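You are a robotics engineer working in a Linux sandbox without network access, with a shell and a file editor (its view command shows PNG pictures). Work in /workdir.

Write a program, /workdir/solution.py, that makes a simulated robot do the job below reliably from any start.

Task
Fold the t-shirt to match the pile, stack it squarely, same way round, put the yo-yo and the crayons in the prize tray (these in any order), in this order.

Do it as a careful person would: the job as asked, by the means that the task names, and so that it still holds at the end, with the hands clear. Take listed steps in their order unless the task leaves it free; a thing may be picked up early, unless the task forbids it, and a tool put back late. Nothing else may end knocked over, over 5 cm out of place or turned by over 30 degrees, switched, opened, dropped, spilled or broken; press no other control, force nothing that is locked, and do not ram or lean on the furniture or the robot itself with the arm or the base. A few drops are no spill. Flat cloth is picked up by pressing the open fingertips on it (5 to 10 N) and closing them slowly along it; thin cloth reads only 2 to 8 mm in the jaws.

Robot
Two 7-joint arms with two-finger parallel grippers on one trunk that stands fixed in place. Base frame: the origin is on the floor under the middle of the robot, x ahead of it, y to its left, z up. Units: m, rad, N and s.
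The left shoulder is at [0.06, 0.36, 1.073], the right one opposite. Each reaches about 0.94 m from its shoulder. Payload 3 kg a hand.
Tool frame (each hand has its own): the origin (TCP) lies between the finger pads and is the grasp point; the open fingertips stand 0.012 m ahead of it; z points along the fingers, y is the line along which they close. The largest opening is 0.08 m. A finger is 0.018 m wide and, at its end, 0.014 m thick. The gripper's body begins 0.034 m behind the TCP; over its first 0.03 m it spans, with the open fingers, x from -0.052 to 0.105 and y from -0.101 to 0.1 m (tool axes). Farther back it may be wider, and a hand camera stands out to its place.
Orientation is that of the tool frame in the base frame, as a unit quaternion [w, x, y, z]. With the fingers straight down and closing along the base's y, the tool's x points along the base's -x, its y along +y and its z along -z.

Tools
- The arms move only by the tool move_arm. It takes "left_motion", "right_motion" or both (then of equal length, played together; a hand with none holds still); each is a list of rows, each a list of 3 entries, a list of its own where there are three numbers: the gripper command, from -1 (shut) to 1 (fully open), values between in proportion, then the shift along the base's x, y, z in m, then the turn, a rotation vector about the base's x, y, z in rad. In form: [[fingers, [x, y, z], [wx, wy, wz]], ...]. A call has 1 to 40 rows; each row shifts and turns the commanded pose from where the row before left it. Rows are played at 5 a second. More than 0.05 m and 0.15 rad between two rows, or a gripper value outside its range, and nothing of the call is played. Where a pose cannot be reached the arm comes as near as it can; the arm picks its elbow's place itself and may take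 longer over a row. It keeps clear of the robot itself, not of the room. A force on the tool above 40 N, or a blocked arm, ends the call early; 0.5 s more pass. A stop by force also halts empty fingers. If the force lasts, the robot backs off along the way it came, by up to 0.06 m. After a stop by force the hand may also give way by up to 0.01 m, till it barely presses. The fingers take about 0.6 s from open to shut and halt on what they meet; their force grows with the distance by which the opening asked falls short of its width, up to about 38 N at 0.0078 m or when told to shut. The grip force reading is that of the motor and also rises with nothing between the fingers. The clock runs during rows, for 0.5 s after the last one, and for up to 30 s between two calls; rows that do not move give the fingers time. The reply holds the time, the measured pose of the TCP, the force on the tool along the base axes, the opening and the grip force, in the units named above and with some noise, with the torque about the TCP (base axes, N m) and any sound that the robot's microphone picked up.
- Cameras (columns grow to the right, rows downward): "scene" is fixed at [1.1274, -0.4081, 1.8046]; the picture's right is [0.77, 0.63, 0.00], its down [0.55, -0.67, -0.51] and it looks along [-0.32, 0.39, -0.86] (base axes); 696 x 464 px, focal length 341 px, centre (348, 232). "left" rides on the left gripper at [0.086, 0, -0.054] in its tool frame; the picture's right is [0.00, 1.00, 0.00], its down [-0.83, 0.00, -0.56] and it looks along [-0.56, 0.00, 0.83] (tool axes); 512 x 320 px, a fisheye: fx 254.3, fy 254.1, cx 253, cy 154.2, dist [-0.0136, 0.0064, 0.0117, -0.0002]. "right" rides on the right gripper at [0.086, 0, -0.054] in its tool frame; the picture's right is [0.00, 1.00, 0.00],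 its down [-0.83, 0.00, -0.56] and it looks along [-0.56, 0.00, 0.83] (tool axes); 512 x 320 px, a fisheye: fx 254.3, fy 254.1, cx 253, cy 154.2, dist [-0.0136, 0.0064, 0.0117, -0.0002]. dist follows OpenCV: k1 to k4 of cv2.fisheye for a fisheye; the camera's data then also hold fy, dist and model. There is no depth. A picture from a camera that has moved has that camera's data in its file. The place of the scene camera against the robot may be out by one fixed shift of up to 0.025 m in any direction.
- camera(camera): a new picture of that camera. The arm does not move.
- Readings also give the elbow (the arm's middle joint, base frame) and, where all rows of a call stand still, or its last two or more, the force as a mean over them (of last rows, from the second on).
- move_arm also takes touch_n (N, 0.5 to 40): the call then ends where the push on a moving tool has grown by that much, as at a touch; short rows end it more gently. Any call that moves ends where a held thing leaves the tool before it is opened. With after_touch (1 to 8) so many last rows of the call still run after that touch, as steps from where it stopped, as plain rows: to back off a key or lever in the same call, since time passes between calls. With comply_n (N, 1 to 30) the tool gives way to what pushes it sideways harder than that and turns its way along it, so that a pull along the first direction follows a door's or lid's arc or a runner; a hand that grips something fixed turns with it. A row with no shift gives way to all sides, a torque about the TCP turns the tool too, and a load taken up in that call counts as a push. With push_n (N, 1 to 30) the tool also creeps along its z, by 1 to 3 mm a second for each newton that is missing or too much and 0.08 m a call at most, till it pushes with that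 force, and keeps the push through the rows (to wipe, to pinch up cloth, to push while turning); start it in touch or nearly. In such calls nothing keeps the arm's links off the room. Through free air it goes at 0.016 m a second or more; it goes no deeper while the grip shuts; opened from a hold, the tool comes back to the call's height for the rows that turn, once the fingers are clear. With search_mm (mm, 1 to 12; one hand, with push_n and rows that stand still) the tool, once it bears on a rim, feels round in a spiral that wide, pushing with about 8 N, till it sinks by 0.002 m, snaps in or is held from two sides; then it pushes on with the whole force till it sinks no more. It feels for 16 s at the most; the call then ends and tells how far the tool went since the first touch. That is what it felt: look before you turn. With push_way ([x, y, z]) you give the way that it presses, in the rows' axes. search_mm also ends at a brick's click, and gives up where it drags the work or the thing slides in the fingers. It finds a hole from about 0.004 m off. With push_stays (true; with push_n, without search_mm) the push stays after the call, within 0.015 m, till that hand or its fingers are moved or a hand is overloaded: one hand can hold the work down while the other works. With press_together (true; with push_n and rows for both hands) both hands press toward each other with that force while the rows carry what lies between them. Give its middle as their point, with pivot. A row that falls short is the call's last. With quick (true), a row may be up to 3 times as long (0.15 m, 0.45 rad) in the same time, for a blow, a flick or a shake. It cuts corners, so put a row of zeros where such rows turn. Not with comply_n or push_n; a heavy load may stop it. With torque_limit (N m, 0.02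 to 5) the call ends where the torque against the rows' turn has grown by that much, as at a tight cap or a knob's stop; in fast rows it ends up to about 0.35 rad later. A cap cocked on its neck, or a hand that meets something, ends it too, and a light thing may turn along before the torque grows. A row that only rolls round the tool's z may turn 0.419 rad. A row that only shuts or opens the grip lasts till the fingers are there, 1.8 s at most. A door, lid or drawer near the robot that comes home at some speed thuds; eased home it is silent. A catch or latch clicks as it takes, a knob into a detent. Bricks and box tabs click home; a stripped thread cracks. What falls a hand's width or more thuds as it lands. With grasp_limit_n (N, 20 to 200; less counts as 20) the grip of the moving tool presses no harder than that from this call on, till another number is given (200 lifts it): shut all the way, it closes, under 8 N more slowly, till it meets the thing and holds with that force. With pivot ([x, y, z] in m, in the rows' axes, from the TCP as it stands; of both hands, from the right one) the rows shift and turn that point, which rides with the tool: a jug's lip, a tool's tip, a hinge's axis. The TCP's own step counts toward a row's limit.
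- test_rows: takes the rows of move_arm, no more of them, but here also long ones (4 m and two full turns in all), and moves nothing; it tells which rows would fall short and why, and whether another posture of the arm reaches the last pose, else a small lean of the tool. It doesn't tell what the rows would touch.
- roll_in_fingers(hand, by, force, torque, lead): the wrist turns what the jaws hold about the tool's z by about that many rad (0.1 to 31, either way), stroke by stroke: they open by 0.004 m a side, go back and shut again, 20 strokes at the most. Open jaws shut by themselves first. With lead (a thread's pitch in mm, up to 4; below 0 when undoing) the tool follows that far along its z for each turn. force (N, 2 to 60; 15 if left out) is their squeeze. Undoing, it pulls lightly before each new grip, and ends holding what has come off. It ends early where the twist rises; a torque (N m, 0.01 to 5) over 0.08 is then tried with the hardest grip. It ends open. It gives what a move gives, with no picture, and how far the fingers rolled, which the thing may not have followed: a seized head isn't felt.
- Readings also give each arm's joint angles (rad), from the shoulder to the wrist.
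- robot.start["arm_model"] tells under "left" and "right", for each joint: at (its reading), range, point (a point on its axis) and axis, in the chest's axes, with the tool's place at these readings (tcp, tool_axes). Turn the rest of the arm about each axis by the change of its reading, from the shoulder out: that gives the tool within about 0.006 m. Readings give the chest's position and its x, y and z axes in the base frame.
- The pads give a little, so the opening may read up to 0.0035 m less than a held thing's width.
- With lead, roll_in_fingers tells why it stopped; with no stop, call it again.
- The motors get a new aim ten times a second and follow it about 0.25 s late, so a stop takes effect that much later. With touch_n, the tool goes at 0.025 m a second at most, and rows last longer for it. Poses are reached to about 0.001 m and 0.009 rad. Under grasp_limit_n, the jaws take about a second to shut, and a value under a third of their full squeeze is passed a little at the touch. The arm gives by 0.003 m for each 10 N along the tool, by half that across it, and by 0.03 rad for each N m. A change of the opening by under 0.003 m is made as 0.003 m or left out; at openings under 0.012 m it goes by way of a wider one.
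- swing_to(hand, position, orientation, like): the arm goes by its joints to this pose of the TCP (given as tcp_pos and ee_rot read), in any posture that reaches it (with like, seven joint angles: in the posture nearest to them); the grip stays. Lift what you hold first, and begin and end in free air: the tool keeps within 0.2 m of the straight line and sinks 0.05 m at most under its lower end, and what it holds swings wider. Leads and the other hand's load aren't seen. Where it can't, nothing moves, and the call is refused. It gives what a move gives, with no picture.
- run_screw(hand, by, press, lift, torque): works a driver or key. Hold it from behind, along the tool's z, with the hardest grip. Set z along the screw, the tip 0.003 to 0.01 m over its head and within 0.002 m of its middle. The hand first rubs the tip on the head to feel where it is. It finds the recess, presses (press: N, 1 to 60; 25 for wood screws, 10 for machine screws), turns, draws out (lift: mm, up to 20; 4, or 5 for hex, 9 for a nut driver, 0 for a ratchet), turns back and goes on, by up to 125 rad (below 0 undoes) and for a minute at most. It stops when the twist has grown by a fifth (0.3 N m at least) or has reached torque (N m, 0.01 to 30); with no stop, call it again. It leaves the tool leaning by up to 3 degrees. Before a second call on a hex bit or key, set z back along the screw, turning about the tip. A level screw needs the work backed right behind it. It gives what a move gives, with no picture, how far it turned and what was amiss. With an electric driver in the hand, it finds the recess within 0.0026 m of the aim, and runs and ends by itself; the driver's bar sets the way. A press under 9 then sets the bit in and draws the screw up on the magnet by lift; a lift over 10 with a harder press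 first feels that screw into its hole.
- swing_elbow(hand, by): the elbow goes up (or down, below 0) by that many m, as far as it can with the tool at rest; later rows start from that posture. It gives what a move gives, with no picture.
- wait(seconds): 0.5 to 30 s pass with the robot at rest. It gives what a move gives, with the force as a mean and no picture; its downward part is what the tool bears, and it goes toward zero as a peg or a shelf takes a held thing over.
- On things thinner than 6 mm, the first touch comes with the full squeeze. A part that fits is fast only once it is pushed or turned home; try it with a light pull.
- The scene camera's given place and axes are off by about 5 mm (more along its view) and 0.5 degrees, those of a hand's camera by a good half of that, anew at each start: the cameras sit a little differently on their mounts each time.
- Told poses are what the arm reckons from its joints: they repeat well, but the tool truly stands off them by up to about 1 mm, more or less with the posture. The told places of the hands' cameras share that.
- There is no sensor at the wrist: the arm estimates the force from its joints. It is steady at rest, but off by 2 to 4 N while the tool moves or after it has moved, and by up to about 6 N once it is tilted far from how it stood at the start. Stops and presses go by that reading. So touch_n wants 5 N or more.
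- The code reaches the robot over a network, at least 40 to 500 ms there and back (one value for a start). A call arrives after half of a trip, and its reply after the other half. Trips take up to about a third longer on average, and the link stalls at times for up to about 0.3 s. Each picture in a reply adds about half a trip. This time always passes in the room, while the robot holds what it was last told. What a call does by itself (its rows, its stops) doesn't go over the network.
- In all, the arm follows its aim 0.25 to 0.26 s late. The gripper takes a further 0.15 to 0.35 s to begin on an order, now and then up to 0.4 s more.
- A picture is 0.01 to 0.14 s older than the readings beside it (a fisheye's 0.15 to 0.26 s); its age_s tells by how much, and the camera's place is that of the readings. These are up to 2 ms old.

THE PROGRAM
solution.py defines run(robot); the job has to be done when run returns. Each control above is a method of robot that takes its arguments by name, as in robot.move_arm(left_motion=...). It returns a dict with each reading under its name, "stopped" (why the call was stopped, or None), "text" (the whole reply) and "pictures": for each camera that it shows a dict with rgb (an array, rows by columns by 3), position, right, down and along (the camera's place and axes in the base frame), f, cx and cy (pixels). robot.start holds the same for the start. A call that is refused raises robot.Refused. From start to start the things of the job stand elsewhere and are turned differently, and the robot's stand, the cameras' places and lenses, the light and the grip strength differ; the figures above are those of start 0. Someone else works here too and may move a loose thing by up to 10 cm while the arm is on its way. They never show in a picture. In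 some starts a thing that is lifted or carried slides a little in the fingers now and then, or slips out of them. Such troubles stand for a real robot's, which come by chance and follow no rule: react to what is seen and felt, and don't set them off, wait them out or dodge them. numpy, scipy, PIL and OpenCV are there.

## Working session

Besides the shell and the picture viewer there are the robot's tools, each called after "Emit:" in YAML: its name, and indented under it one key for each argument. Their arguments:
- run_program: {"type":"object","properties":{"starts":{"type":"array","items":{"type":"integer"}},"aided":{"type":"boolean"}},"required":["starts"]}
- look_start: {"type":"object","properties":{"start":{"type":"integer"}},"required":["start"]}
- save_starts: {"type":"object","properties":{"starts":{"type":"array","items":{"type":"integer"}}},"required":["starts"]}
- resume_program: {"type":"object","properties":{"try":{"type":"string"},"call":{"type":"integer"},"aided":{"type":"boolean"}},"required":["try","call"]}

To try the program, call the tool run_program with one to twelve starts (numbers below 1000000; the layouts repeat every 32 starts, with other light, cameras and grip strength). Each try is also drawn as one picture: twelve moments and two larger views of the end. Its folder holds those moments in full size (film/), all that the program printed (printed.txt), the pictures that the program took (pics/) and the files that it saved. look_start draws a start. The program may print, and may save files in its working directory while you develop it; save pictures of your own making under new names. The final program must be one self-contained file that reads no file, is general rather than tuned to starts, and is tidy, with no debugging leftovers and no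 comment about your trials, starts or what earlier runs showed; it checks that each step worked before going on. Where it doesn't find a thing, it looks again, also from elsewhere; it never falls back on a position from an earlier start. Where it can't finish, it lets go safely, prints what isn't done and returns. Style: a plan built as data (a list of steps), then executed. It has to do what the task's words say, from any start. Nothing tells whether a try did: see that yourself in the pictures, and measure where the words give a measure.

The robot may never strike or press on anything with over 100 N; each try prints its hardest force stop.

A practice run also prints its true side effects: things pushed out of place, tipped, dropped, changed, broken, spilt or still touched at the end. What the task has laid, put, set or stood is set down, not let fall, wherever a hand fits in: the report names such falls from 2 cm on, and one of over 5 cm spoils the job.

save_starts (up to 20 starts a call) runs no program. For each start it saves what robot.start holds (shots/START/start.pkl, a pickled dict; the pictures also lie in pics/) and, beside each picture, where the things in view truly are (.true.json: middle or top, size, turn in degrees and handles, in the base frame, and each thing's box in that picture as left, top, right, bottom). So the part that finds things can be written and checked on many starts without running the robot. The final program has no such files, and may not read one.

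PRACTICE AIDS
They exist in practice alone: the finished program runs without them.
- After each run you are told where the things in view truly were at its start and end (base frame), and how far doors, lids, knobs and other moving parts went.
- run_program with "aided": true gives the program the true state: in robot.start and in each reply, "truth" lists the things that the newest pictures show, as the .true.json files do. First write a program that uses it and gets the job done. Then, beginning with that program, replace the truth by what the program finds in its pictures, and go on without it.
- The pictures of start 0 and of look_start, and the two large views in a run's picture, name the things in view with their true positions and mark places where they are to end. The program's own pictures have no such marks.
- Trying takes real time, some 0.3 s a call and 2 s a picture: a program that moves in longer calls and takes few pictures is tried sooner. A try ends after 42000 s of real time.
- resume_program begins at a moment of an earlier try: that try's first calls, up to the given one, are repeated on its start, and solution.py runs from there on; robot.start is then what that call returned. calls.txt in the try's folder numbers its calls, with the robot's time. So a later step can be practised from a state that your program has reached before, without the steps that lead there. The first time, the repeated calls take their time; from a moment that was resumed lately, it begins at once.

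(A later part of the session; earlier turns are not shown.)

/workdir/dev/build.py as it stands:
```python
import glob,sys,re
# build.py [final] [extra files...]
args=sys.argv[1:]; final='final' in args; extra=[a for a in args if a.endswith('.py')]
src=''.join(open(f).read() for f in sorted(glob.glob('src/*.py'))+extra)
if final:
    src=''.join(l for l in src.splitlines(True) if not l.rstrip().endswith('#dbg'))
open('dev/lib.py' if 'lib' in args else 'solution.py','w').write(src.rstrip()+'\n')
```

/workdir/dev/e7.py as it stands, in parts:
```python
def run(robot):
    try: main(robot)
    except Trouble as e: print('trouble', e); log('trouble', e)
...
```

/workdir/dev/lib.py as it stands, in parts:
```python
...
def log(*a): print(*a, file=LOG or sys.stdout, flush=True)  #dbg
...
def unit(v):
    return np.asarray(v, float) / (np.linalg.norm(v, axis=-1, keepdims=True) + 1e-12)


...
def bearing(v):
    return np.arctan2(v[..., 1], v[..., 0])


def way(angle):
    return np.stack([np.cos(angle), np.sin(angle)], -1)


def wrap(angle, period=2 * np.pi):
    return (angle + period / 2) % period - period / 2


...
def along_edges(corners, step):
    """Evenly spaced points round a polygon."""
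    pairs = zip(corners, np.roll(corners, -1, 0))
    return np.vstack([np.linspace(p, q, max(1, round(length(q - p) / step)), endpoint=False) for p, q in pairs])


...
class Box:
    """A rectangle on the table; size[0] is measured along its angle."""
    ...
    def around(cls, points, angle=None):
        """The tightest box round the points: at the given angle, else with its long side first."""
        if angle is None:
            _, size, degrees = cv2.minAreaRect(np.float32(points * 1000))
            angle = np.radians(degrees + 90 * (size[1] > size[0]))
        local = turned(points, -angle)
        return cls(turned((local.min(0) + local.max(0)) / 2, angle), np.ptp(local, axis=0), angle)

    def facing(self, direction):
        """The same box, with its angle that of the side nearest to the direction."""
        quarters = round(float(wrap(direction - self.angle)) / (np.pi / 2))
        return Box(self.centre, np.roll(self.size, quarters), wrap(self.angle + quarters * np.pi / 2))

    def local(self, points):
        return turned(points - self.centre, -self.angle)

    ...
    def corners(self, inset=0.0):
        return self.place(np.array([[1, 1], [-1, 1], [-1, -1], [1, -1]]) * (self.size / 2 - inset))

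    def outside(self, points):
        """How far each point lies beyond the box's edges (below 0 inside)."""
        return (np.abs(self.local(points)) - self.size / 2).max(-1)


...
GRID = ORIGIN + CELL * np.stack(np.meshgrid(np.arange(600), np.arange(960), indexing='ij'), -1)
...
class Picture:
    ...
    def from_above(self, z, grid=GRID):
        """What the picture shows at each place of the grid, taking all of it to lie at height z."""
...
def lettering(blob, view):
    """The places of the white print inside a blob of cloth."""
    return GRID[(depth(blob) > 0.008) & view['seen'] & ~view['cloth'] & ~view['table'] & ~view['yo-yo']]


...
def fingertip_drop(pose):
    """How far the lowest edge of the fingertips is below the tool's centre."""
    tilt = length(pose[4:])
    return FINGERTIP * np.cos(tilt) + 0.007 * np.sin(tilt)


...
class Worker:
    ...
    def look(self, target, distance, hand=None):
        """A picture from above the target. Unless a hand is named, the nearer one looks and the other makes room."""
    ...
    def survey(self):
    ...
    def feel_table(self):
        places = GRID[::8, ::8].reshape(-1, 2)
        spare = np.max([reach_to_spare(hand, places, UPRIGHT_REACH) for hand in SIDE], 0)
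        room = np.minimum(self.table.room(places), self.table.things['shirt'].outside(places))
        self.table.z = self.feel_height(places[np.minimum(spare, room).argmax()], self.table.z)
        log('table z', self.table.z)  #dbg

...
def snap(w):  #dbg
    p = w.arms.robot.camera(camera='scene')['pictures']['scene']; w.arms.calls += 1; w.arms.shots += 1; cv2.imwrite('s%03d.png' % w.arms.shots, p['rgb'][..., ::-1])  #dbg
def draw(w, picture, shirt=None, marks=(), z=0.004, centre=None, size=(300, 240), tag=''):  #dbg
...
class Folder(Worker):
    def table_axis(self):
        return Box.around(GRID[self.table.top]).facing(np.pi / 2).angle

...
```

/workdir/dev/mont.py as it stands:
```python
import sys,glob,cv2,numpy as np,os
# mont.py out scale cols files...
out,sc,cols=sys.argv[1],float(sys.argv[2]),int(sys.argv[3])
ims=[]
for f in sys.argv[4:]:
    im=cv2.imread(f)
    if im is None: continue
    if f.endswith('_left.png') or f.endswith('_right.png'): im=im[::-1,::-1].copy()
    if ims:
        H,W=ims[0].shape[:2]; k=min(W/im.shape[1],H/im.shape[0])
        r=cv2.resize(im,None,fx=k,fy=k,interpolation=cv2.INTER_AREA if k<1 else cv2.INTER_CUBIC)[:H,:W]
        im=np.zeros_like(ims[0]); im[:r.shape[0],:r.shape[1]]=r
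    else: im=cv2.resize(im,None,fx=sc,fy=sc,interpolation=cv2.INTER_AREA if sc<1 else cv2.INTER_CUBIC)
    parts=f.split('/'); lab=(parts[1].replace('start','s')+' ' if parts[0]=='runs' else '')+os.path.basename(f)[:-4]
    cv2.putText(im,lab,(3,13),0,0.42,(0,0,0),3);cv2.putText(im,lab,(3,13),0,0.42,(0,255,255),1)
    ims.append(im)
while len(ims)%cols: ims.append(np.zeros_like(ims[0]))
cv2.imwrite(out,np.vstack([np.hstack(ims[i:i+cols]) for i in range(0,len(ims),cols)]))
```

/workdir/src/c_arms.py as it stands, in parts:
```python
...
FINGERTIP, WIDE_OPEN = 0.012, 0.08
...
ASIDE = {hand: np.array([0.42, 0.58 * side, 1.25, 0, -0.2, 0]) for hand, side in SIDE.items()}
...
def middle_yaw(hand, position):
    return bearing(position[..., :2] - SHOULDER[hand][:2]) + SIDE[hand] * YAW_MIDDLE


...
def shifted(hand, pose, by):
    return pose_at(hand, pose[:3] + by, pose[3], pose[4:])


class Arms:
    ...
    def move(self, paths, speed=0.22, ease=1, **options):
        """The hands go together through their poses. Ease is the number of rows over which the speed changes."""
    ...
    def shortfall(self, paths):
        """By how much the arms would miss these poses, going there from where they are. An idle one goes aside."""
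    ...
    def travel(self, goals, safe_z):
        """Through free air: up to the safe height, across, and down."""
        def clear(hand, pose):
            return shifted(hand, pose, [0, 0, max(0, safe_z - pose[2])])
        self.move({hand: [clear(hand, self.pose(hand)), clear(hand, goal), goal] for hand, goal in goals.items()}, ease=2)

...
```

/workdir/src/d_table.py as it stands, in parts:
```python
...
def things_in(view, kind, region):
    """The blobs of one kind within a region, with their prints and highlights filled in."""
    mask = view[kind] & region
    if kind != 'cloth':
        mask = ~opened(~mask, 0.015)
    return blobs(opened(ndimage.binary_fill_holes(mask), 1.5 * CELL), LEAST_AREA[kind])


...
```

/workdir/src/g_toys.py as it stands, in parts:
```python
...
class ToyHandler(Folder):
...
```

```bash
cd /workdir; cut -c1-230 runs/018_start9/log.txt | grep -v ' test ' | head -150
```

```text
  1 travel     t=3.4 r=3 l [ 0.52   0.36   1.33   0.004 -0.421 -0.001] F[-1.5, -0.8, -0.1] w80.0 g0 r [ 0.519 -0.36   1.331 -0.004 -0.423  0.001] F[-1.7, -1.6, -0.7] w80.0 g0  
  2 p001_left
  3 p002_right
  4 travel     t=6.9 r=9 r [ 0.419 -0.58   1.249  0.004 -0.198  0.002] F[0.0, 0.2, -1.2] w80.0 g0 l [ 0.618  0.219  1.289 -0.004 -0.216 -0.002] F[-0.8, 0.8, -0.2] w80.0 g0  
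  5 p003_left
  6 travel     t=10.3 r=13 l [ 0.419  0.58   1.249  0.002 -0.2    0.002] F[-0.5, -0.4, 0.8] w80.0 g0 r [ 0.628 -0.342  1.286  0.002 -0.251 -0.004] F[-0.2, -1.0, -1.2] w80.0 g0  
  7 p004_right
survey 0.7600000000000002 {'yo-yo': Box(centre=array([0.598, 0.178]), size=array([0.045, 0.045]), angle=np.float64(1.5707963267948966)), 'crayons': Box(centre=array([0.675, 0.323]), size=array([0.093, 0.043]), angle=np.float64(0.3
  8 travel     t=15.4 r=19 l [ 0.421  0.58   1.25   0.002 -0.198  0.002] F[0.6, -3.2, 0.0] w80.0 g0 r [ 0.54  -0.02   0.802  0.611 -0.006  0.   ] F[-0.9, 0.3, 0.3] w80.0 g0  
  9 touch_down t=22.1 r=25 r [ 0.54  -0.02   0.759  0.611 -0.006 -0.002] F[0.6, 0.0, 0.1] w80.0 g0 stopped in row 31 (right hand): the force on the tool changed by as mu 
 10 feel_heigh t=22.9 r=26 r [ 0.54  -0.02   0.802  0.622  0.004 -0.001] F[-0.8, -0.8, -1.9] w80.0 g0  
table z 0.7467582312697961
 11 travel     t=26.9 r=29 l [ 0.419  0.58   1.25   0.002 -0.198  0.002] F[-0.4, -3.0, -0.3] w80.0 g0 r [ 0.491 -0.388  0.848 -0.064 -0.006  0.002] F[-0.8, -0.5, -0.5] w80.0 g0  
 12 touch_down t=34.3 r=36 r [ 0.491 -0.387  0.798 -0.064 -0.006  0.002] F[-0.8, -1.0, 1.4] w80.0 g0 stopped in row 34 (right hand): the force on the tool changed by as mu 
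 13 feel_heigh t=35.3 r=38 r [ 0.491 -0.388  0.848 -0.064  0.002  0.002] F[-0.3, 0.1, -2.2] w80.0 g0  
 14 travel     t=37.5 r=40 l [ 0.419  0.58   1.25   0.002 -0.2    0.002] F[-1.6, -1.4, 0.2] w80.0 g0 r [ 0.477 -0.344  1.066  0.    -0.364 -0.004] F[-0.5, -0.6, -0.7] w80.0 g0  
 15 p005_right
pile Box(centre=array([ 0.418, -0.341]), size=array([0.234, 0.211]), angle=np.float64(0.15991311956603615)) letters 1280 Box(centre=array([ 0.37 , -0.341]), size=array([0.125, 0.093]), angle=np.float64(1.7681918907414145)) [-0.041
pile height 0.039497715919807885
 16 travel     t=42.4 r=48 r [ 0.421 -0.58   1.25  -0.004 -0.202  0.   ] F[0.5, 0.0, -1.5] w80.0 g0 l [ 0.736  0.322  0.985 -0.002 -0.37  -0.004] F[-2.3, -0.4, -1.5] w80.0 g0  
 17 p006_left
   found crayons Box(centre=array([0.682, 0.329]), size=array([0.096, 0.042]), angle=np.float64(0.36717381449377795))
park crayons Box(centre=array([0.495, 0.066]), size=array([0.473, 0.528]), angle=np.float64(4.689665691541643)) (np.float64(0.01172051057835062), 'left', array([0.682, 0.329, 0.765, 0.367, 0.093, 0.036]), array([0.66 , 0.44 , 0.76
carry crayons left [0.682 0.329 0.765 0.367 0.093 0.036] [0.66  0.44  0.765 0.117 0.099 0.012]
 18 travel     t=47.8 r=64 l [0.676 0.327 0.825 0.37  0.097 0.036] F[-1.1, -0.9, -0.3] w80.0 g0 r [ 0.42  -0.58   1.25  -0.004 -0.202  0.   ] F[-0.4, -1.0, -1.6] w80.0 g0  
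 19 carry      t=51.6 r=67 l [0.682 0.329 0.765 0.37  0.095 0.034] F[-0.4, -1.6, -0.5] w80.0 g0  
 20 p007_left
   between 194 0
 21 carry      t=54.5 r=70 l [0.683 0.329 0.764 0.36  0.089 0.035] F[0.3, 0.1, 0.4] w39.6 g18  
 22 carry      t=58.4 r=76 l [0.66  0.44  0.807 0.122 0.102 0.01 ] F[0.3, -1.7, -0.4] w39.6 g18  
 23 carry      t=62.6 r=82 l [0.66  0.44  0.764 0.116 0.097 0.014] F[-1.2, -0.3, 2.9] w39.6 g18  
 24 carry      t=63.8 r=84 l [0.659 0.44  0.763 0.116 0.097 0.014] F[-0.4, -0.7, -0.3] w49.6 g0  
 25 carry      t=64.9 r=85 l [0.659 0.44  0.823 0.116 0.097 0.014] F[-0.6, 1.7, -1.1] w49.6 g0  
 26 travel     t=67.7 r=87 r [ 0.42  -0.58   1.25   0.006 -0.194 -0.001] F[-0.3, -1.8, -1.0] w80.0 g0 l [ 0.657  0.177  0.986 -0.008 -0.368  0.001] F[-0.6, -0.1, -3.1] w79.6 g0  
 27 p008_left
   found yo-yo Box(centre=array([0.599, 0.179]), size=array([0.048, 0.048]), angle=np.float64(1.5707963267948966))
park yo-yo Box(centre=array([0.495, 0.066]), size=array([0.473, 0.528]), angle=np.float64(4.689665691541643)) (np.float64(0.008354696108072966), 'left', array([ 0.599,  0.179,  0.765, -1.047, -0.   ,  0.   ]), array([ 0.54 ,  0.44
carry yo-yo left [ 0.599  0.179  0.765 -1.047 -0.     0.   ] [ 0.54   0.44   0.765 -1.083 -0.     0.   ]
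 28 travel     t=74.1 r=97 l [ 0.6    0.179  0.825 -1.045  0.003  0.005] F[-0.8, -0.2, 0.5] w79.6 g0 r [ 0.42  -0.58   1.25  -0.002 -0.204  0.   ] F[-0.4, -1.2, -1.1] w80.0 g0  
 29 carry      t=77.7 r=100 l [ 0.599  0.179  0.764 -1.043  0.004 -0.005] F[-0.5, -1.3, 0.0] w79.6 g0  
 30 p009_left
   between 187 0
 31 carry      t=80.0 r=103 l [ 0.599  0.179  0.764 -1.044 -0.    -0.004] F[-0.6, -0.2, -1.9] w53.8 g20  
 32 carry      t=85.1 r=111 l [ 0.54   0.44   0.807 -1.079 -0.003  0.002] F[0.5, 0.4, -0.6] w53.8 g20  
 33 carry      t=89.5 r=117 l [ 0.54   0.44   0.764 -1.089 -0.001 -0.006] F[1.1, -0.9, 3.0] w53.8 g20  
 34 carry      t=90.4 r=118 l [ 0.539  0.44   0.763 -1.089 -0.001 -0.006] F[1.6, -0.8, 0.3] w63.8 g0  
 35 carry      t=91.6 r=119 l [ 0.539  0.44   0.823 -1.089  0.001 -0.005] F[-0.3, -1.1, -1.6] w63.8 g0  
 36 travel     t=95.0 r=123 r [ 0.42  -0.58   1.25  -0.002 -0.204  0.   ] F[0.0, -0.5, -0.4] w80.0 g0 l [ 0.498  0.258  1.266 -0.002 -0.37   0.002] F[-0.6, -1.0, -1.6] w79.8 g0  
 37 p010_left
draw_out right [0.324 0.291] 0.014227137741355589 [ 0.64 -0.27] 5.139665691541643
   path cost [(np.float64(0.14), 0.14)]
 39 travel     t=102.3 r=131 l [ 0.419  0.579  1.25   0.002 -0.202 -0.   ] F[-2.1, -1.2, 0.7] w79.8 g0 r [ 0.323  0.291  0.81   2.716 -0.006  0.001] F[0.2, -0.3, -0.7] w45.0 g0  
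 40 pinch      t=104.3 r=159 r [0.324 0.292 0.761 2.706 0.001 0.004] F[-1.1, -0.6, 3.6] w45.0 g0  
 41 pinch      t=107.4 r=249 r [ 0.325  0.292  0.761  2.706  0.    -0.   ] F[-0.6, -1.2, 3.4] w3.5 g25  
 42 lift_and_l t=114.2 r=418 r [0.398 0.26  1.323 0.427 0.161 0.302] F[0.6, 0.7, -3.4] w3.5 g24  
 44 lift_and_l t=119.7 r=549 r [ 0.637 -0.265  0.791  0.427  0.    -0.002] F[-0.1, 0.2, 0.1] w3.5 g25  
 45 travel     t=123.4 r=650 l [ 0.523  0.118  1.116  0.004 -0.364  0.001] F[-1.7, 0.8, -0.9] w79.8 g0  
 46 p012_left
spread 0.5107055841897864 0.009601090182448419 [0.595 0.135] -0.3227232888430464
   path cost [(np.float64(1.23), 0.98, 0.25)]
 48 travel     t=129.9 r=834 l [ 0.422  0.198  0.81   1.15   0.001 -0.002] F[-0.3, -1.2, -0.1] w34.9 g0  
 49 pinch      t=131.9 r=885 l [ 0.422  0.199  0.761  1.159  0.002 -0.003] F[-0.4, 0.7, 6.1] w34.8 g0  
 50 pinch      t=134.6 r=972 l [ 0.422  0.198  0.761  1.153 -0.004 -0.001] F[0.4, -0.5, 3.1] w4.4 g25  
 51 lift_and_l t=140.4 r=1100 l [ 0.289  0.501  1.145  0.403 -0.002 -0.002] F[-2.3, -1.1, -0.5] w4.2 g24 r [ 0.132  0.026  1.146 -0.33   0.     0.   ] F[0.9, -0.2, -1.5] w3.5 g25  
 52 pull_taut  t=143.0 r=1162 l [ 0.296  0.521  1.145  0.403 -0.002 -0.002] F[-0.5, -2.7, -1.5] w4.2 g24 r [ 0.126  0.007  1.146 -0.33   0.     0.   ] F[-0.7, 1.2, 0.1] w3.5 g26  
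   taut [np.float64(0.0204), np.float64(0.02)]
 54 lift_and_l t=147.5 r=1274 l [0.681 0.391 0.769 0.39  0.    0.   ] F[-0.7, -1.5, -0.3] w4.2 g24 r [ 0.51  -0.122  0.769 -0.336 -0.004  0.001] F[-0.7, -0.1, 2.4] w3.5 g25  
 55 let_go     t=148.7 r=1304 l [0.681 0.392 0.769 0.39  0.    0.   ] F[-0.5, -0.6, -0.5] w24.2 g0 r [ 0.509 -0.122  0.769 -0.336 -0.004  0.001] F[-1.0, -0.4, 0.6] w24.5 g0  
 56 let_go     t=150.0 r=1329 l [0.7   0.385 0.82  0.39  0.    0.   ] F[-1.1, -2.2, -0.5] w24.2 g0 r [ 0.528 -0.128  0.82  -0.336 -0.004  0.001] F[0.3, -0.5, -2.0] w24.5 g0  
 57 travel     t=154.2 r=1333 r [ 0.42  -0.58   1.249 -0.    -0.194  0.006] F[-0.7, 0.8, -1.2] w24.5 g0 l [ 0.514  0.183  1.265  0.002 -0.366 -0.006] F[-0.8, -1.9, -1.0] w79.9 g0  
 58 p014_left
plan_lay ('right', 'left') 0.010639892330608577 [ 0.52 -0.18] -1.593519615637943 [-1.     0.023]
DO plan_flat
   path cost [(np.float64(0.7), 0.15, 0.55)]
 60 travel     t=162.6 r=1343 r [ 0.33   0.18   0.81   0.37   0.001 -0.006] F[0.5, -0.6, 0.4] w35.5 g0 l [ 0.679  0.381  0.809  0.372 -0.007  0.003] F[-1.1, 0.2, 0.2] w35.0 g0  
 61 pinch      t=164.6 r=1362 r [0.331 0.18  0.761 0.378 0.    0.   ] F[-0.9, 0.0, 5.0] w35.5 g0 l [0.678 0.381 0.761 0.372 0.004 0.003] F[-1.5, -0.4, 2.7] w35.0 g0  
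 62 pinch      t=167.4 r=1434 r [ 0.331  0.18   0.761  0.376 -0.002  0.002] F[-0.8, -1.0, 3.7] w3.3 g25 l [ 0.678  0.381  0.761  0.378  0.006 -0.001] F[0.7, -0.6, 4.0] w4.2 g25  
 63 lift_and_l t=173.0 r=1551 r [ 0.82  -0.145  1.126  1.522  0.247  0.064] F[0.4, 1.5, -1.2] w3.3 g25 l [ 0.83   0.255  1.177  1.515  0.27  -0.04 ] F[0.5, -0.7, 1.0] w4.1 g24  
 64 pull_taut  t=175.6 r=1598 l [ 0.831  0.274  1.177  1.519  0.277 -0.038] F[0.9, -4.6, 0.6] w4.1 g24 r [ 0.819 -0.164  1.125  1.522  0.246  0.065] F[0.2, 4.4, -1.6] w3.3 g25  
   taut [np.float64(0.0185), np.float64(0.0191)]
 66 lift_and_l t=180.3 r=1699 r [ 0.434 -0.155  0.768  1.523  0.003  0.008] F[0.0, 1.9, 1.4] w3.3 g25 l [ 0.395  0.285  0.769  1.523 -0.    -0.003] F[-1.3, -3.6, -0.9] w4.0 g23  
 67 let_go     t=185.8 r=1821 r [ 0.433 -0.155  0.769  1.523 -0.006  0.   ] F[-0.3, -0.1, -0.3] w24.3 g0 l [ 0.395  0.286  0.769  1.523 -0.    -0.003] F[-0.9, -0.4, -1.9] w24.0 g0  
 68 let_go     t=187.0 r=1851 r [ 0.413 -0.155  0.819  1.523 -0.006  0.   ] F[0.1, -0.6, -2.2] w24.3 g0 l [ 0.375  0.286  0.819  1.523 -0.113  0.023] F[0.1, -2.5, -0.5] w24.0 g0  
 69 travel     t=191.0 r=1855 r [ 0.42  -0.58   1.249  0.006 -0.196 -0.001] F[-0.7, -0.2, -0.4] w24.3 g0 l [ 0.581  0.091  1.271 -0.004 -0.283 -0.001] F[-1.1, 0.5, 0.0] w79.6 g0  
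 70 p016_left
plan_lay ('right', 'left') 0.00908563971628803 [ 0.49  -0.165] -1.593519615637943 [-1.     0.023]
DO plan_first_side
   path cost [(np.float64(0.12), 0.03, 0.08)]
 72 travel     t=198.8 r=1866 r [ 0.613 -0.145  0.81   1.487  0.     0.003] F[-0.3, 0.5, 0.5] w35.3 g0 l [ 0.603  0.26   0.81  -1.649  0.     0.003] F[-1.2, -1.7, 1.7] w34.6 g0  
 73 pinch      t=200.8 r=1886 r [ 0.614 -0.146  0.761  1.487  0.     0.003] F[-1.9, -1.3, 3.3] w35.3 g0 l [ 0.603  0.26   0.761 -1.649  0.     0.006] F[-1.1, 1.3, 5.2] w34.6 g0  
 74 pinch      t=203.6 r=1950 r [ 0.614 -0.145  0.761  1.48   0.006 -0.   ] F[-1.7, 0.6, 3.3] w3.6 g25 l [ 0.603  0.259  0.761 -1.654  0.004  0.001] F[0.4, 1.0, 3.2] w3.5 g24  
 75 lift_and_l t=208.0 r=2046 r [ 0.789 -0.129  1.125  1.437  0.129  0.035] F[-1.0, 0.3, -1.7] w3.6 g25 l [ 0.798  0.277  1.125 -1.704  0.042 -0.006] F[-1.3, -1.5, 0.3] w3.5 g24  
 76 pull_taut  t=210.6 r=2091 l [ 0.799  0.297  1.125 -1.705  0.041 -0.007] F[0.7, -3.0, 1.0] w3.5 g24 r [ 0.79  -0.149  1.125  1.437  0.126  0.036] F[0.1, 4.0, -1.3] w3.6 g24  
   taut [np.float64(0.0196), np.float64(0.0195)]
 78 lift_and_l t=214.8 r=2194 r [ 0.405 -0.14   0.769  1.443  0.007  0.004] F[-0.1, 0.5, -0.4] w3.6 g26 l [ 0.414  0.304  0.769 -1.702  0.004  0.001] F[-0.9, -1.7, 1.8] w3.5 g25  
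 79 let_go     t=216.0 r=2227 r [ 0.405 -0.14   0.769  1.443  0.006  0.005] F[0.6, -0.2, -0.2] w23.6 g0 l [ 0.414  0.304  0.769 -1.702  0.004  0.001] F[-1.1, -0.1, 0.5] w23.5 g0  
 80 let_go     t=217.3 r=2252 r [ 0.384 -0.14   0.819  1.443  0.006  0.005] F[0.4, 0.2, -1.5] w23.6 g0 l [ 0.394  0.305  0.819 -1.705 -0.024  0.006] F[-0.4, -1.8, 0.7] w23.5 g0  
 81 travel     t=221.5 r=2256 r [ 0.42  -0.58   1.25  -0.004 -0.204  0.   ] F[-0.9, -1.3, -1.2] w23.6 g0 l [ 0.577  0.101  1.269  0.008 -0.307 -0.003] F[-0.5, -0.5, 0.7] w80.0 g0  
 82 p018_left
second side 1 -0.05894778960905088 -0.09191857406794535 Corner(index=np.int64(162), place=array([0.614, 0.308]), pointing=array([0.632, 0.775]), sharpness=np.float64(0.7006604238214768)) [0.62  0.314] 1.0
   path cost [(np.float64(0.29), 0.07, 0.03)]
 84 travel     t=228.7 r=2265 l [ 0.602  0.29   0.81  -1.588 -0.    -0.003] F[-0.3, -0.9, -0.5] w35.2 g0 r [ 0.705 -0.029  0.811  1.562 -0.001  0.001] F[-0.3, -1.9, 0.3] w34.6 g0  
 85 pinch      t=230.7 r=2295 l [ 0.601  0.289  0.761 -1.586 -0.001 -0.001] F[-1.9, 0.4, 4.5] w35.3 g0 r [ 0.707 -0.03   0.761  1.551 -0.001  0.001] F[-1.4, 0.8, 3.0] w34.6 g0  
 86 pinch      t=233.4 r=2372 l [ 0.601  0.289  0.761 -1.585  0.003 -0.   ] F[-2.5, -0.1, 4.4] w3.4 g25 r [ 0.707 -0.03   0.761  1.554  0.004  0.004] F[0.0, -1.0, 2.4] w2.7 g25  
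 87 fold_over  t=237.0 r=2469 l [ 0.596  0.289  0.773 -1.585  0.003 -0.   ] F[-0.5, 1.1, -1.3] w3.4 g26 r [ 0.481 -0.027  0.773  1.554 -0.004  0.001] F[-0.1, -0.6, 1.4] w2.7 g24  
 88 let_go     t=238.1 r=2501 l [ 0.597  0.289  0.773 -1.593  0.001 -0.001] F[-1.0, 1.6, -1.5] w23.4 g0 r [ 0.481 -0.026  0.773  1.554 -0.006 -0.003] F[-0.2, -1.8, -0.1] w23.7 g0  
 89 let_go     t=239.3 r=2527 l [ 0.577  0.289  0.824 -1.592 -0.001 -0.001] F[-0.9, -1.5, -0.4] w23.4 g0 r [ 0.461 -0.026  0.822  1.554 -0.006 -0.003] F[-0.2, -0.3, -1.7] w23.7 g0  
 90 travel     t=243.9 r=2544 r [ 0.421 -0.58   1.25  -0.    -0.198  0.002] F[-1.2, -0.2, -1.0] w23.7 g0 l [ 0.52   0.075  1.085  0.002 -0.366  0.004] F[-1.7, -1.9, -1.1] w79.8 g0  
 91 p019_left
   box Box(centre=array([0.497, 0.078]), size=array([0.469, 0.238]), angle=np.float64(-1.6373645682444626)) Box(centre=array([0.496, 0.076]), size=array([0.485, 0.239]), angle=np.float64(-1.6373645682444626))
   path cost [(np.float64(0.82), 0.39, 0.43)]
 93 travel     t=252.1 r=2554 l [ 0.608  0.286  0.814 -0.069 -0.402  0.022] F[-1.1, -0.8, -0.7] w34.8 g0 r [ 0.414  0.298  0.815 -0.071  0.396 -0.034] F[0.3, -0.2, -0.1] w34.7 g0  
 94 pinch      t=254.1 r=2573 l [ 0.609  0.285  0.764 -0.059 -0.404  0.028] F[-1.6, -2.4, 0.5] w34.8 g0 r [ 0.415  0.299  0.766 -0.065  0.404 -0.021] F[-0.4, -0.5, 5.1] w34.7 g0  
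 95 pinch      t=257.1 r=2650 l [ 0.608  0.285  0.765 -0.061 -0.404  0.029] F[-2.5, -1.1, 0.1] w2.2 g24 r [ 0.415  0.3    0.767 -0.063  0.401 -0.017] F[-0.1, 0.0, 5.7] w4.7 g26  
 96 fold_over  t=262.1 r=2810 l [ 0.581 -0.115  0.782 -0.073 -0.394  0.027] F[-1.0, -1.3, 0.1] w2.2 g24 r [ 0.386 -0.103  0.78  -0.069  0.4   -0.03 ] F[0.1, 1.6, 2.7] w4.7 g25  
 97 let_go     t=263.2 r=2851 l [ 0.581 -0.115  0.782 -0.073 -0.394  0.025] F[-0.9, -1.7, 0.3] w25.2 g0 r [ 0.387 -0.103  0.779 -0.069  0.4   -0.03 ] F[-0.1, 1.5, 1.0] w24.6 g0  
 98 let_go     t=264.5 r=2888 l [ 0.58  -0.135  0.833 -0.075 -0.388  0.019] F[-2.0, -1.9, 1.6] w25.2 g0 r [ 0.386 -0.124  0.83  -0.069  0.4   -0.03 ] F[0.2, 1.3, -1.2] w24.7 g0  
 99 travel     t=269.7 r=2910 l [ 0.42   0.58   1.249  0.    -0.198 -0.002] F[-0.1, 0.4, -0.2] w25.2 g0 r [ 0.549 -0.038  1.015  0.    -0.368 -0.006] F[-0.2, -1.6, -2.1] w80.0 g0  
100 p020_right
   box Box(centre=array([ 0.485, -0.031]), size=array([0.238, 0.24 ]), angle=np.float64(-1.5707963267948966)) Box(centre=array([ 0.481, -0.039]), size=array([0.252, 0.247]), angle=np.float64(-1.5707963267948966))
   path cost [(np.float64(0.8), 0.39, 0.41)]
offset 0.0
102 travel     t=280.2 r=2924 l [0.389 0.067 0.818 0.004 0.397 0.003] F[-2.6, -0.8, 2.2] w35.2 g0 r [ 0.585  0.067  0.82   3.146 -0.403 -0.003] F[-0.8, -1.6, 0.0] w35.1 g0  
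103 pinch      t=282.2 r=2962 l [ 0.387  0.068  0.769  0.006  0.403 -0.003] F[-1.0, -1.1, 2.1] w35.1 g0 r [ 0.583  0.068  0.769  3.144 -0.397 -0.004] F[-0.6, -1.4, 2.2] w35.1 g0  
104 pinch      t=284.8 r=3047 l [ 0.387  0.068  0.769  0.006  0.405 -0.005] F[-0.1, -1.3, 1.5] w4.3 g27 r [ 0.583  0.067  0.769  3.146 -0.397 -0.003] F[0.1, -1.8, 2.3] w5.9 g23  
105 lift_and_l t=290.0 r=3202 l [ 0.566 -0.216  1.036 -1.413  0.064 -0.39 ] F[-2.0, -2.2, -1.7] w4.0 g25 r [ 0.597 -0.413  1.037  1.727 -0.063  0.391] F[0.7, 1.0, -3.8] w5.4 g21  
107 lift_and_l t=293.7 r=3323 l [ 0.318 -0.255  0.816 -1.412  0.065 -0.392] F[1.2, -1.1, 4.0] w4.0 g25 r [ 0.351 -0.453  0.815  1.728 -0.062  0.399] F[2.4, 0.5, -0.7] w5.4 g22  
108 let_go     t=294.9 r=3361 l [ 0.318 -0.255  0.814 -1.412  0.065 -0.392] F[-1.2, -1.8, 1.2] w25.0 g0 r [ 0.351 -0.453  0.814  1.728 -0.062  0.399] F[1.1, 1.1, -3.0] w25.4 g0  
109 let_go     t=296.1 r=3396 l [ 0.298 -0.259  0.865 -1.412  0.067 -0.39 ] F[-1.0, -1.2, -1.7] w25.0 g0 r [ 0.331 -0.456  0.864  1.732 -0.118  0.415] F[1.1, -0.2, -3.6] w25.4 g0  
110 travel     t=301.4 r=3401 l [ 0.421  0.582  1.25  -0.002 -0.198 -0.002] F[-1.1, -1.4, -0.9] w25.0 g0 r [ 0.48  -0.34   1.065 -0.004 -0.364  0.001] F[-0.9, -2.2, -1.3] w80.0 g0  
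111 p022_right
pile Box(centre=array([ 0.422, -0.345]), size=array([0.263, 0.251]), angle=np.float64(0.2721459017921619)) letters 1452 Box(centre=array([ 0.407, -0.328]), size=array([0.132, 0.095]), angle=np.float64(1.763497087279498)) [-0.002  
112 travel     t=304.4 r=3405 l [ 0.42   0.579  1.25   0.004 -0.196 -0.   ] F[-1.6, -0.2, 0.0] w25.0 g0 r [ 0.752 -0.401  0.987  0.    -0.327 -0.002] F[-1.1, -1.2, -0.5] w80.0 g0  
113 p023_right
   found tray Box(centre=array([ 0.707, -0.401]), size=array([0.174, 0.123]), angle=np.float64(1.9655874546879324))
114 travel     t=308.8 r=3411 r [ 0.42  -0.581  1.251  0.004 -0.204 -0.   ] F[0.0, -0.9, -0.2] w80.0 g0 l [ 0.72   0.44   0.986  0.002 -0.37   0.002] F[-1.7, -1.5, -2.1] w79.6 g0  
115 p024_left
   found crayons Box(centre=array([0.659, 0.439]), size=array([0.095, 0.042]), angle=np.float64(0.10487693155824489))
plan (np.float64(0.009631612457785155), 'left', array([ 0.659,  0.439,  0.765,  0.105, -0.   , -0.   ]), array([ 0.66 , -0.08 ,  0.765,  0.164, -0.   , -0.   ]))
carry crayons left [ 0.659  0.439  0.765  0.105 -0.    -0.   ] [ 0.66  -0.08   0.765  0.164 -0.    -0.   ]
116 travel     t=312.0 r=3417 l [ 0.659  0.439  0.824  0.1    0.004 -0.004] F[-0.8, -0.8, -0.3] w79.6 g0 r [ 0.42  -0.58   1.25  -0.004 -0.198  0.002] F[0.3, -0.7, -1.5] w80.0 g0  
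117 carry      t=315.6 r=3420 l [ 0.659  0.439  0.764  0.108 -0.006  0.004] F[-0.4, 0.0, 0.3] w79.6 g0  
118 p025_left
   between 187 0
119 carry      t=318.5 r=3424 l [ 0.659  0.439  0.765  0.108 -0.006  0.006] F[-0.3, -0.1, 0.4] w39.6 g20  
120 carry      t=324.8 r=3433 l [ 0.659 -0.079  0.807  0.162  0.002 -0.004] F[-0.1, -0.1, -0.4] w39.6 g20  
121 carry      t=329.0 r=3440 l [ 0.661 -0.081  0.765  0.162 -0.002 -0.004] F[-0.8, -0.4, 3.2] w39.6 g19  
122 carry      t=330.2 r=3442 l [ 0.661 -0.081  0.764  0.162 -0.002 -0.004] F[-1.0, 0.1, 1.3] w49.6 g0  
123 carry      t=331.3 r=3443 l [ 0.66  -0.081  0.823  0.162 -0.002 -0.004] F[-1.6, 0.2, 0.0] w49.6 g0  
124 travel     t=336.3 r=3448 l [ 0.419  0.581  1.251  0.002 -0.196 -0.   ] F[-1.0, 0.8, -1.5] w49.6 g0 r [ 0.748 -0.4    0.99  -0.002 -0.289  0.002] F[-0.3, -1.5, -0.4] w80.0 g0  
```

```bash
cd /workdir; for s in 9 32 25 56 50 30 20 49 19; do d=runs/018_start$s; echo $s $(grep -B1 -E '^   box|^pile Box' $d/log.txt | grep -oE 'p[0-9]{3}' | tr '\n' ' '); done
python3 - <<'E'
import subprocess,re
fs=[]
for s in (9,32,25,56):
    d='runs/018_start%d'%s; L=open(d+'/log.txt').read().split('\n')
    n=[re.search(r'p(\d{3})',L[i-1]).group(1) for i,l in enumerate(L) if l.startswith('   box') or l.startswith('pile Box') or l.startswith('second side')]
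    n=n[1:]+['x']*6
    fs+=[d+'/o%s.png'%k if k!='x' else d+'/o005.png' for k in n[:5]]
subprocess.run(['python3','dev/mont.py','tmp/m.png','1.25','5']+fs)
E
```

```text
9 p005 p019 p020 p022
32 p005 p019 p020 p022
25 p005 p017 p018 p020 p022
56 p005 p017 p018 p020 p021 p023
50 p005 p017 p018 p020 p021 p023
30 p005 p017 p018 p020 p021 p023
20 p005 p019 p020 p022
49 p005 p022 p023 p025
19 p005 p027 p028
```

View /workdir/tmp/m.png

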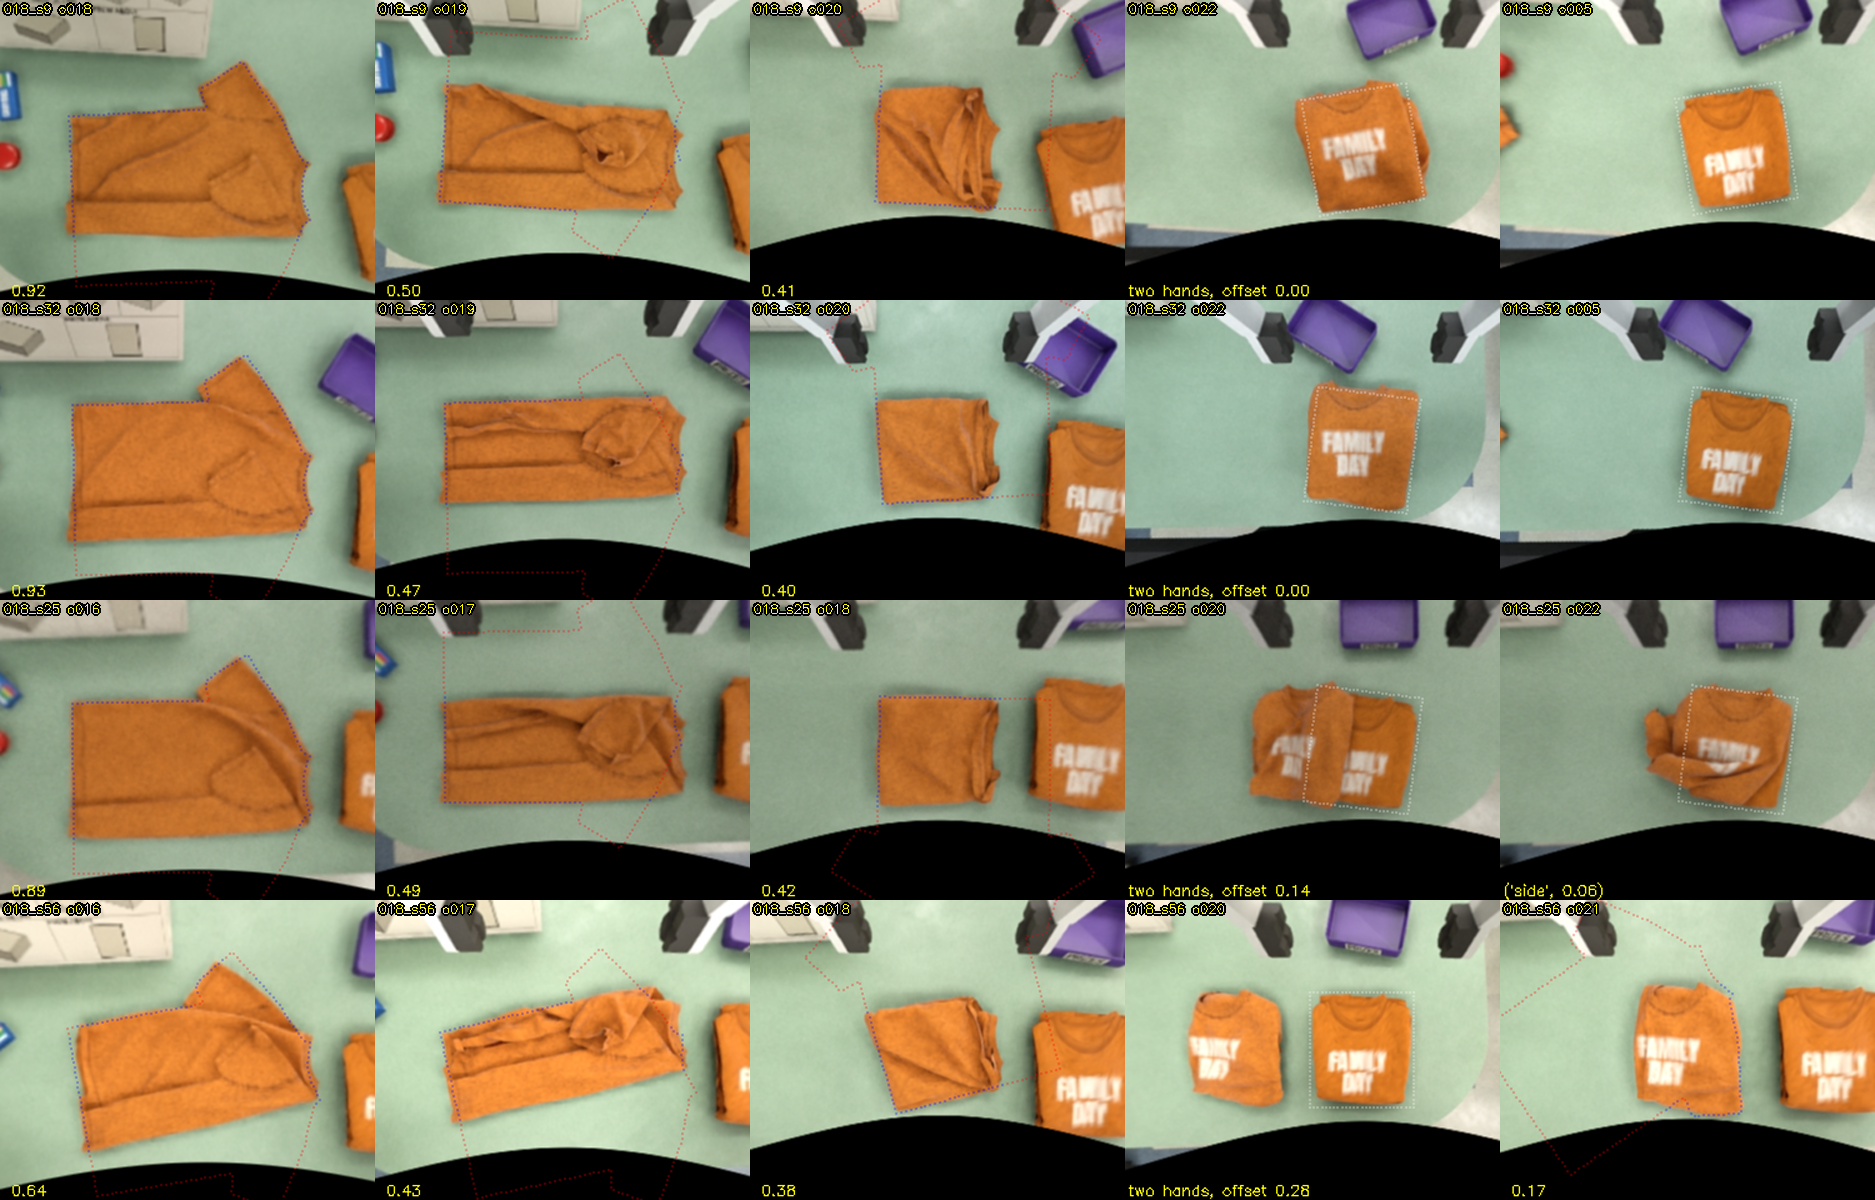

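```bash
cd /workdir; python3 - <<'E'
import subprocess,re
fs=[]
for s in (50,30,20,49):
    d='runs/018_start%d'%s; L=open(d+'/log.txt').read().split('\n')
    n=[re.search(r'p(\d{3})',L[i-1]).group(1) for i,l in enumerate(L) if l.startswith('   box') or l.startswith('pile Box') or l.startswith('second side')]
    n=n[1:]; n=n[:4]+n[-1:]
    fs+=[d+'/o%s.png'%k if k!='x' else d+'/o005.png' for k in n[:5]]
subprocess.run(['python3','dev/mont.py','tmp/m.png','1.25','5']+fs)
E
```

```text
(no output)
```

View /workdir/tmp/m.png

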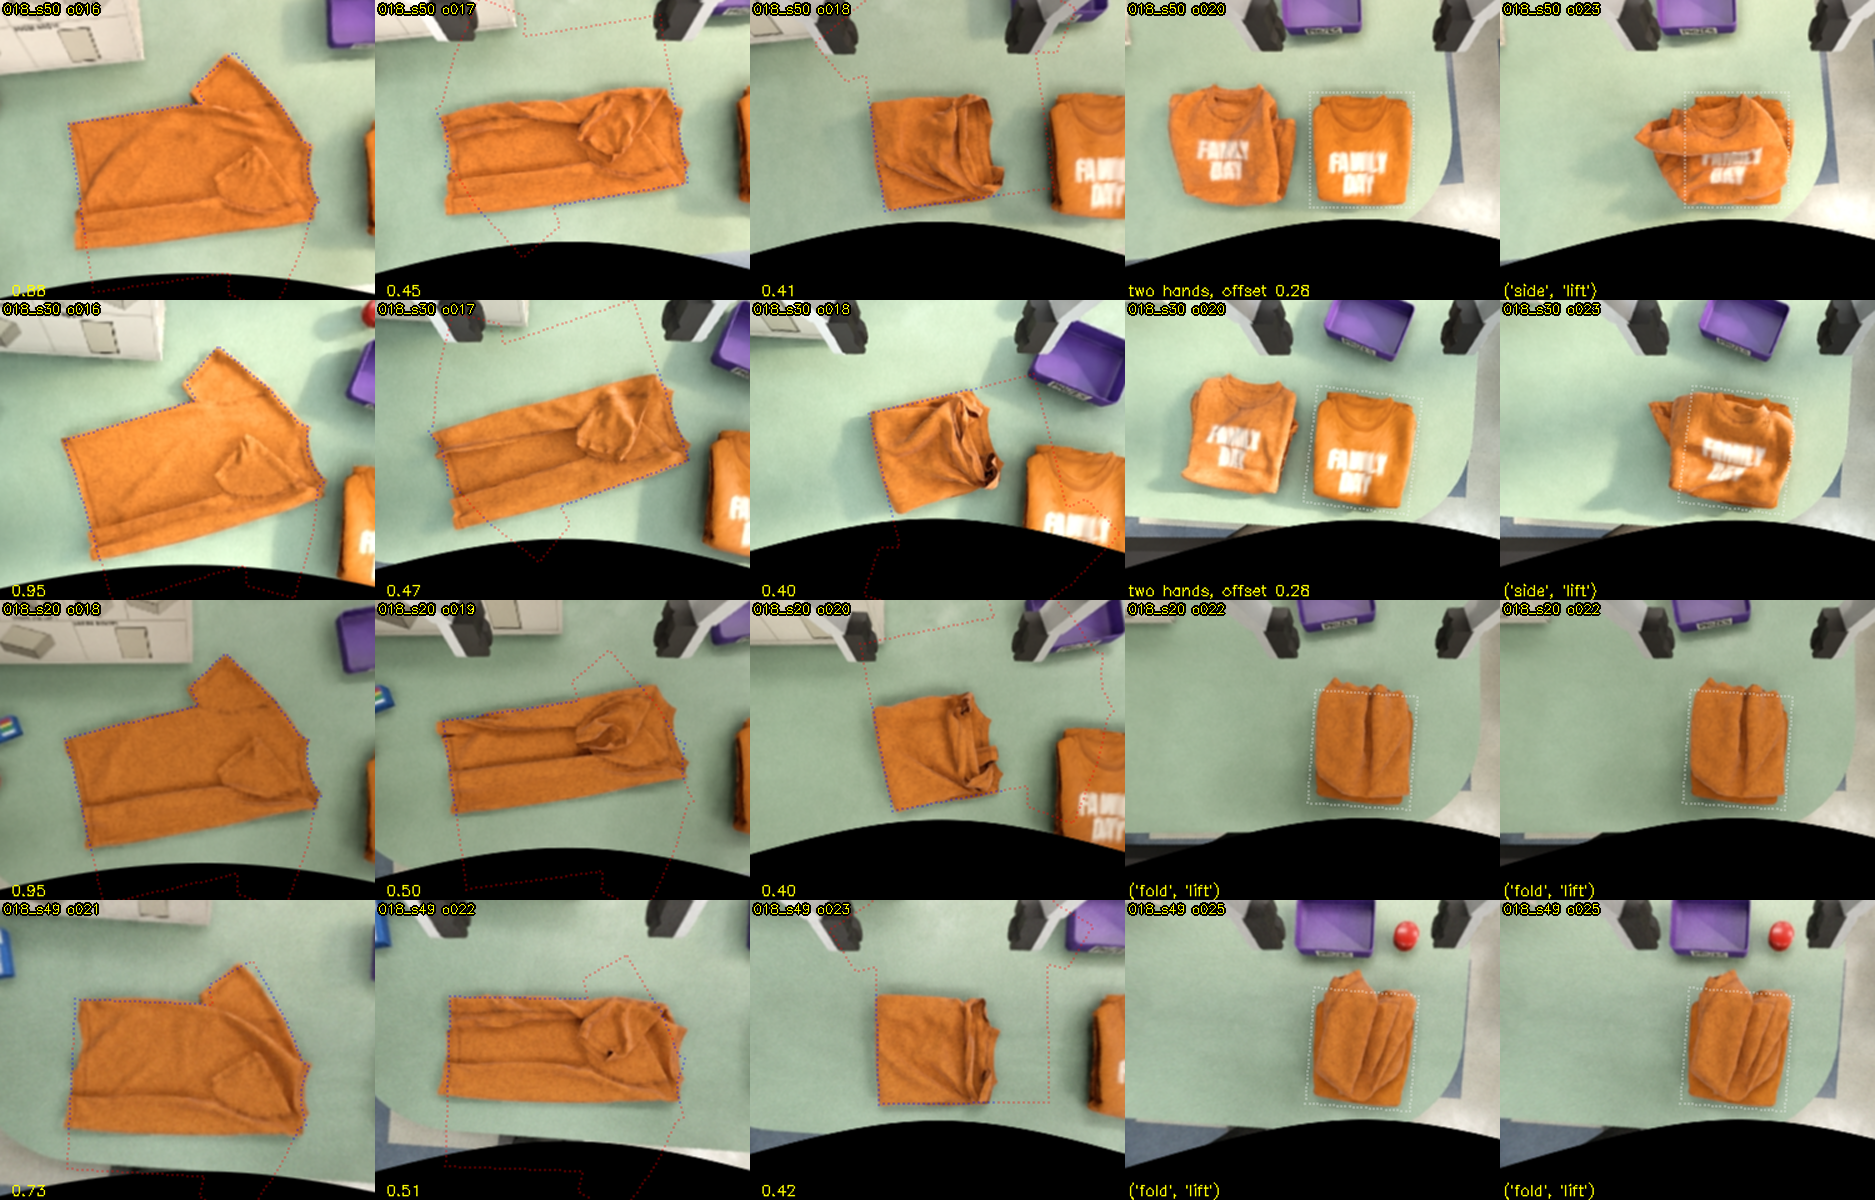

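```bash
cd /workdir
cat > dev/e8.py <<'E'


def run(robot):
    try: main(robot)
    except Trouble as e: print('trouble', e); log('trouble', e)
def see_pile(w, centre=None):
    old = w.table.things['pile']
    if centre is not None: old = Box(centre, old.size, old.angle)
    p = w.look(old.centre, 0.4); v = p.from_above(w.table.z + 0.75 * w.table.pile_height)
    blob = things_in(v, 'cloth', old.outside(GRID) < 0.2)[0]; L = lettering(blob, v)
    box = Box.around(GRID[blob]); box = box.facing(0)
    log('pile', box, len(L) and box.local(L.mean(0)))
    draw(w, p, None, along_edges(old.corners(), 0.008), 0.75 * w.table.pile_height, old.centre)
    w.table.things['pile'] = box
    return box
def push(w, goal, tilt):
    pile = w.table.things['pile']; d = unit(goal - pile.centre); face = pile.facing(bearing(d)); n = way(face.angle)
    contact = pile.centre - d * face.size[0] / 2 / (d @ n)
    h = 'right'; yaw = face.angle + (np.pi if tilt else 0); yaw = middle_yaw(h, contact) + wrap(yaw - middle_yaw(h, contact))
    def pose(p):
        q = np.r_[p - n * (0.009 + FINGERTIP * np.sin(tilt)), 0, yaw, tilt * n]; q[2] = w.table.z + 0.006 + fingertip_drop(q); return q
    a, b = pose(contact - 0.025 * d), pose(contact + goal - pile.centre)
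    log('push', a, b, w.arms.shortfall({h: [a, b]}))
    w.arms.gap[h] = WIDE_OPEN
    w.arms.travel({**ASIDE, h: shifted(h, a, [0, 0, 0.08])}, w.table.z + 0.16)
    w.arms.move({h: a}, speed=0.06, ease=2); snap(w)
    w.arms.move({h: b}, speed=0.05, ease=2); snap(w)
    w.arms.move({h: [b - np.r_[0.03 * n, 0, 0, 0, 0], b + np.r_[-0.03 * n, 0.08, 0, 0, 0]]}, speed=0.1)
    see_pile(w, goal)
def main(robot):
    w = ToyHandler(robot); w.survey(); w.feel_table(); w.table.pile_height = 0.04
    home = see_pile(w).centre
    push(w, home + 0.22 * way(w.table_axis()), 0)
    push(w, home, 0.65)
    w.arms.travel(ASIDE, w.table.z + 0.2)
E
python3 dev/build.py dev/e8.py
```

```text
(no output)
```

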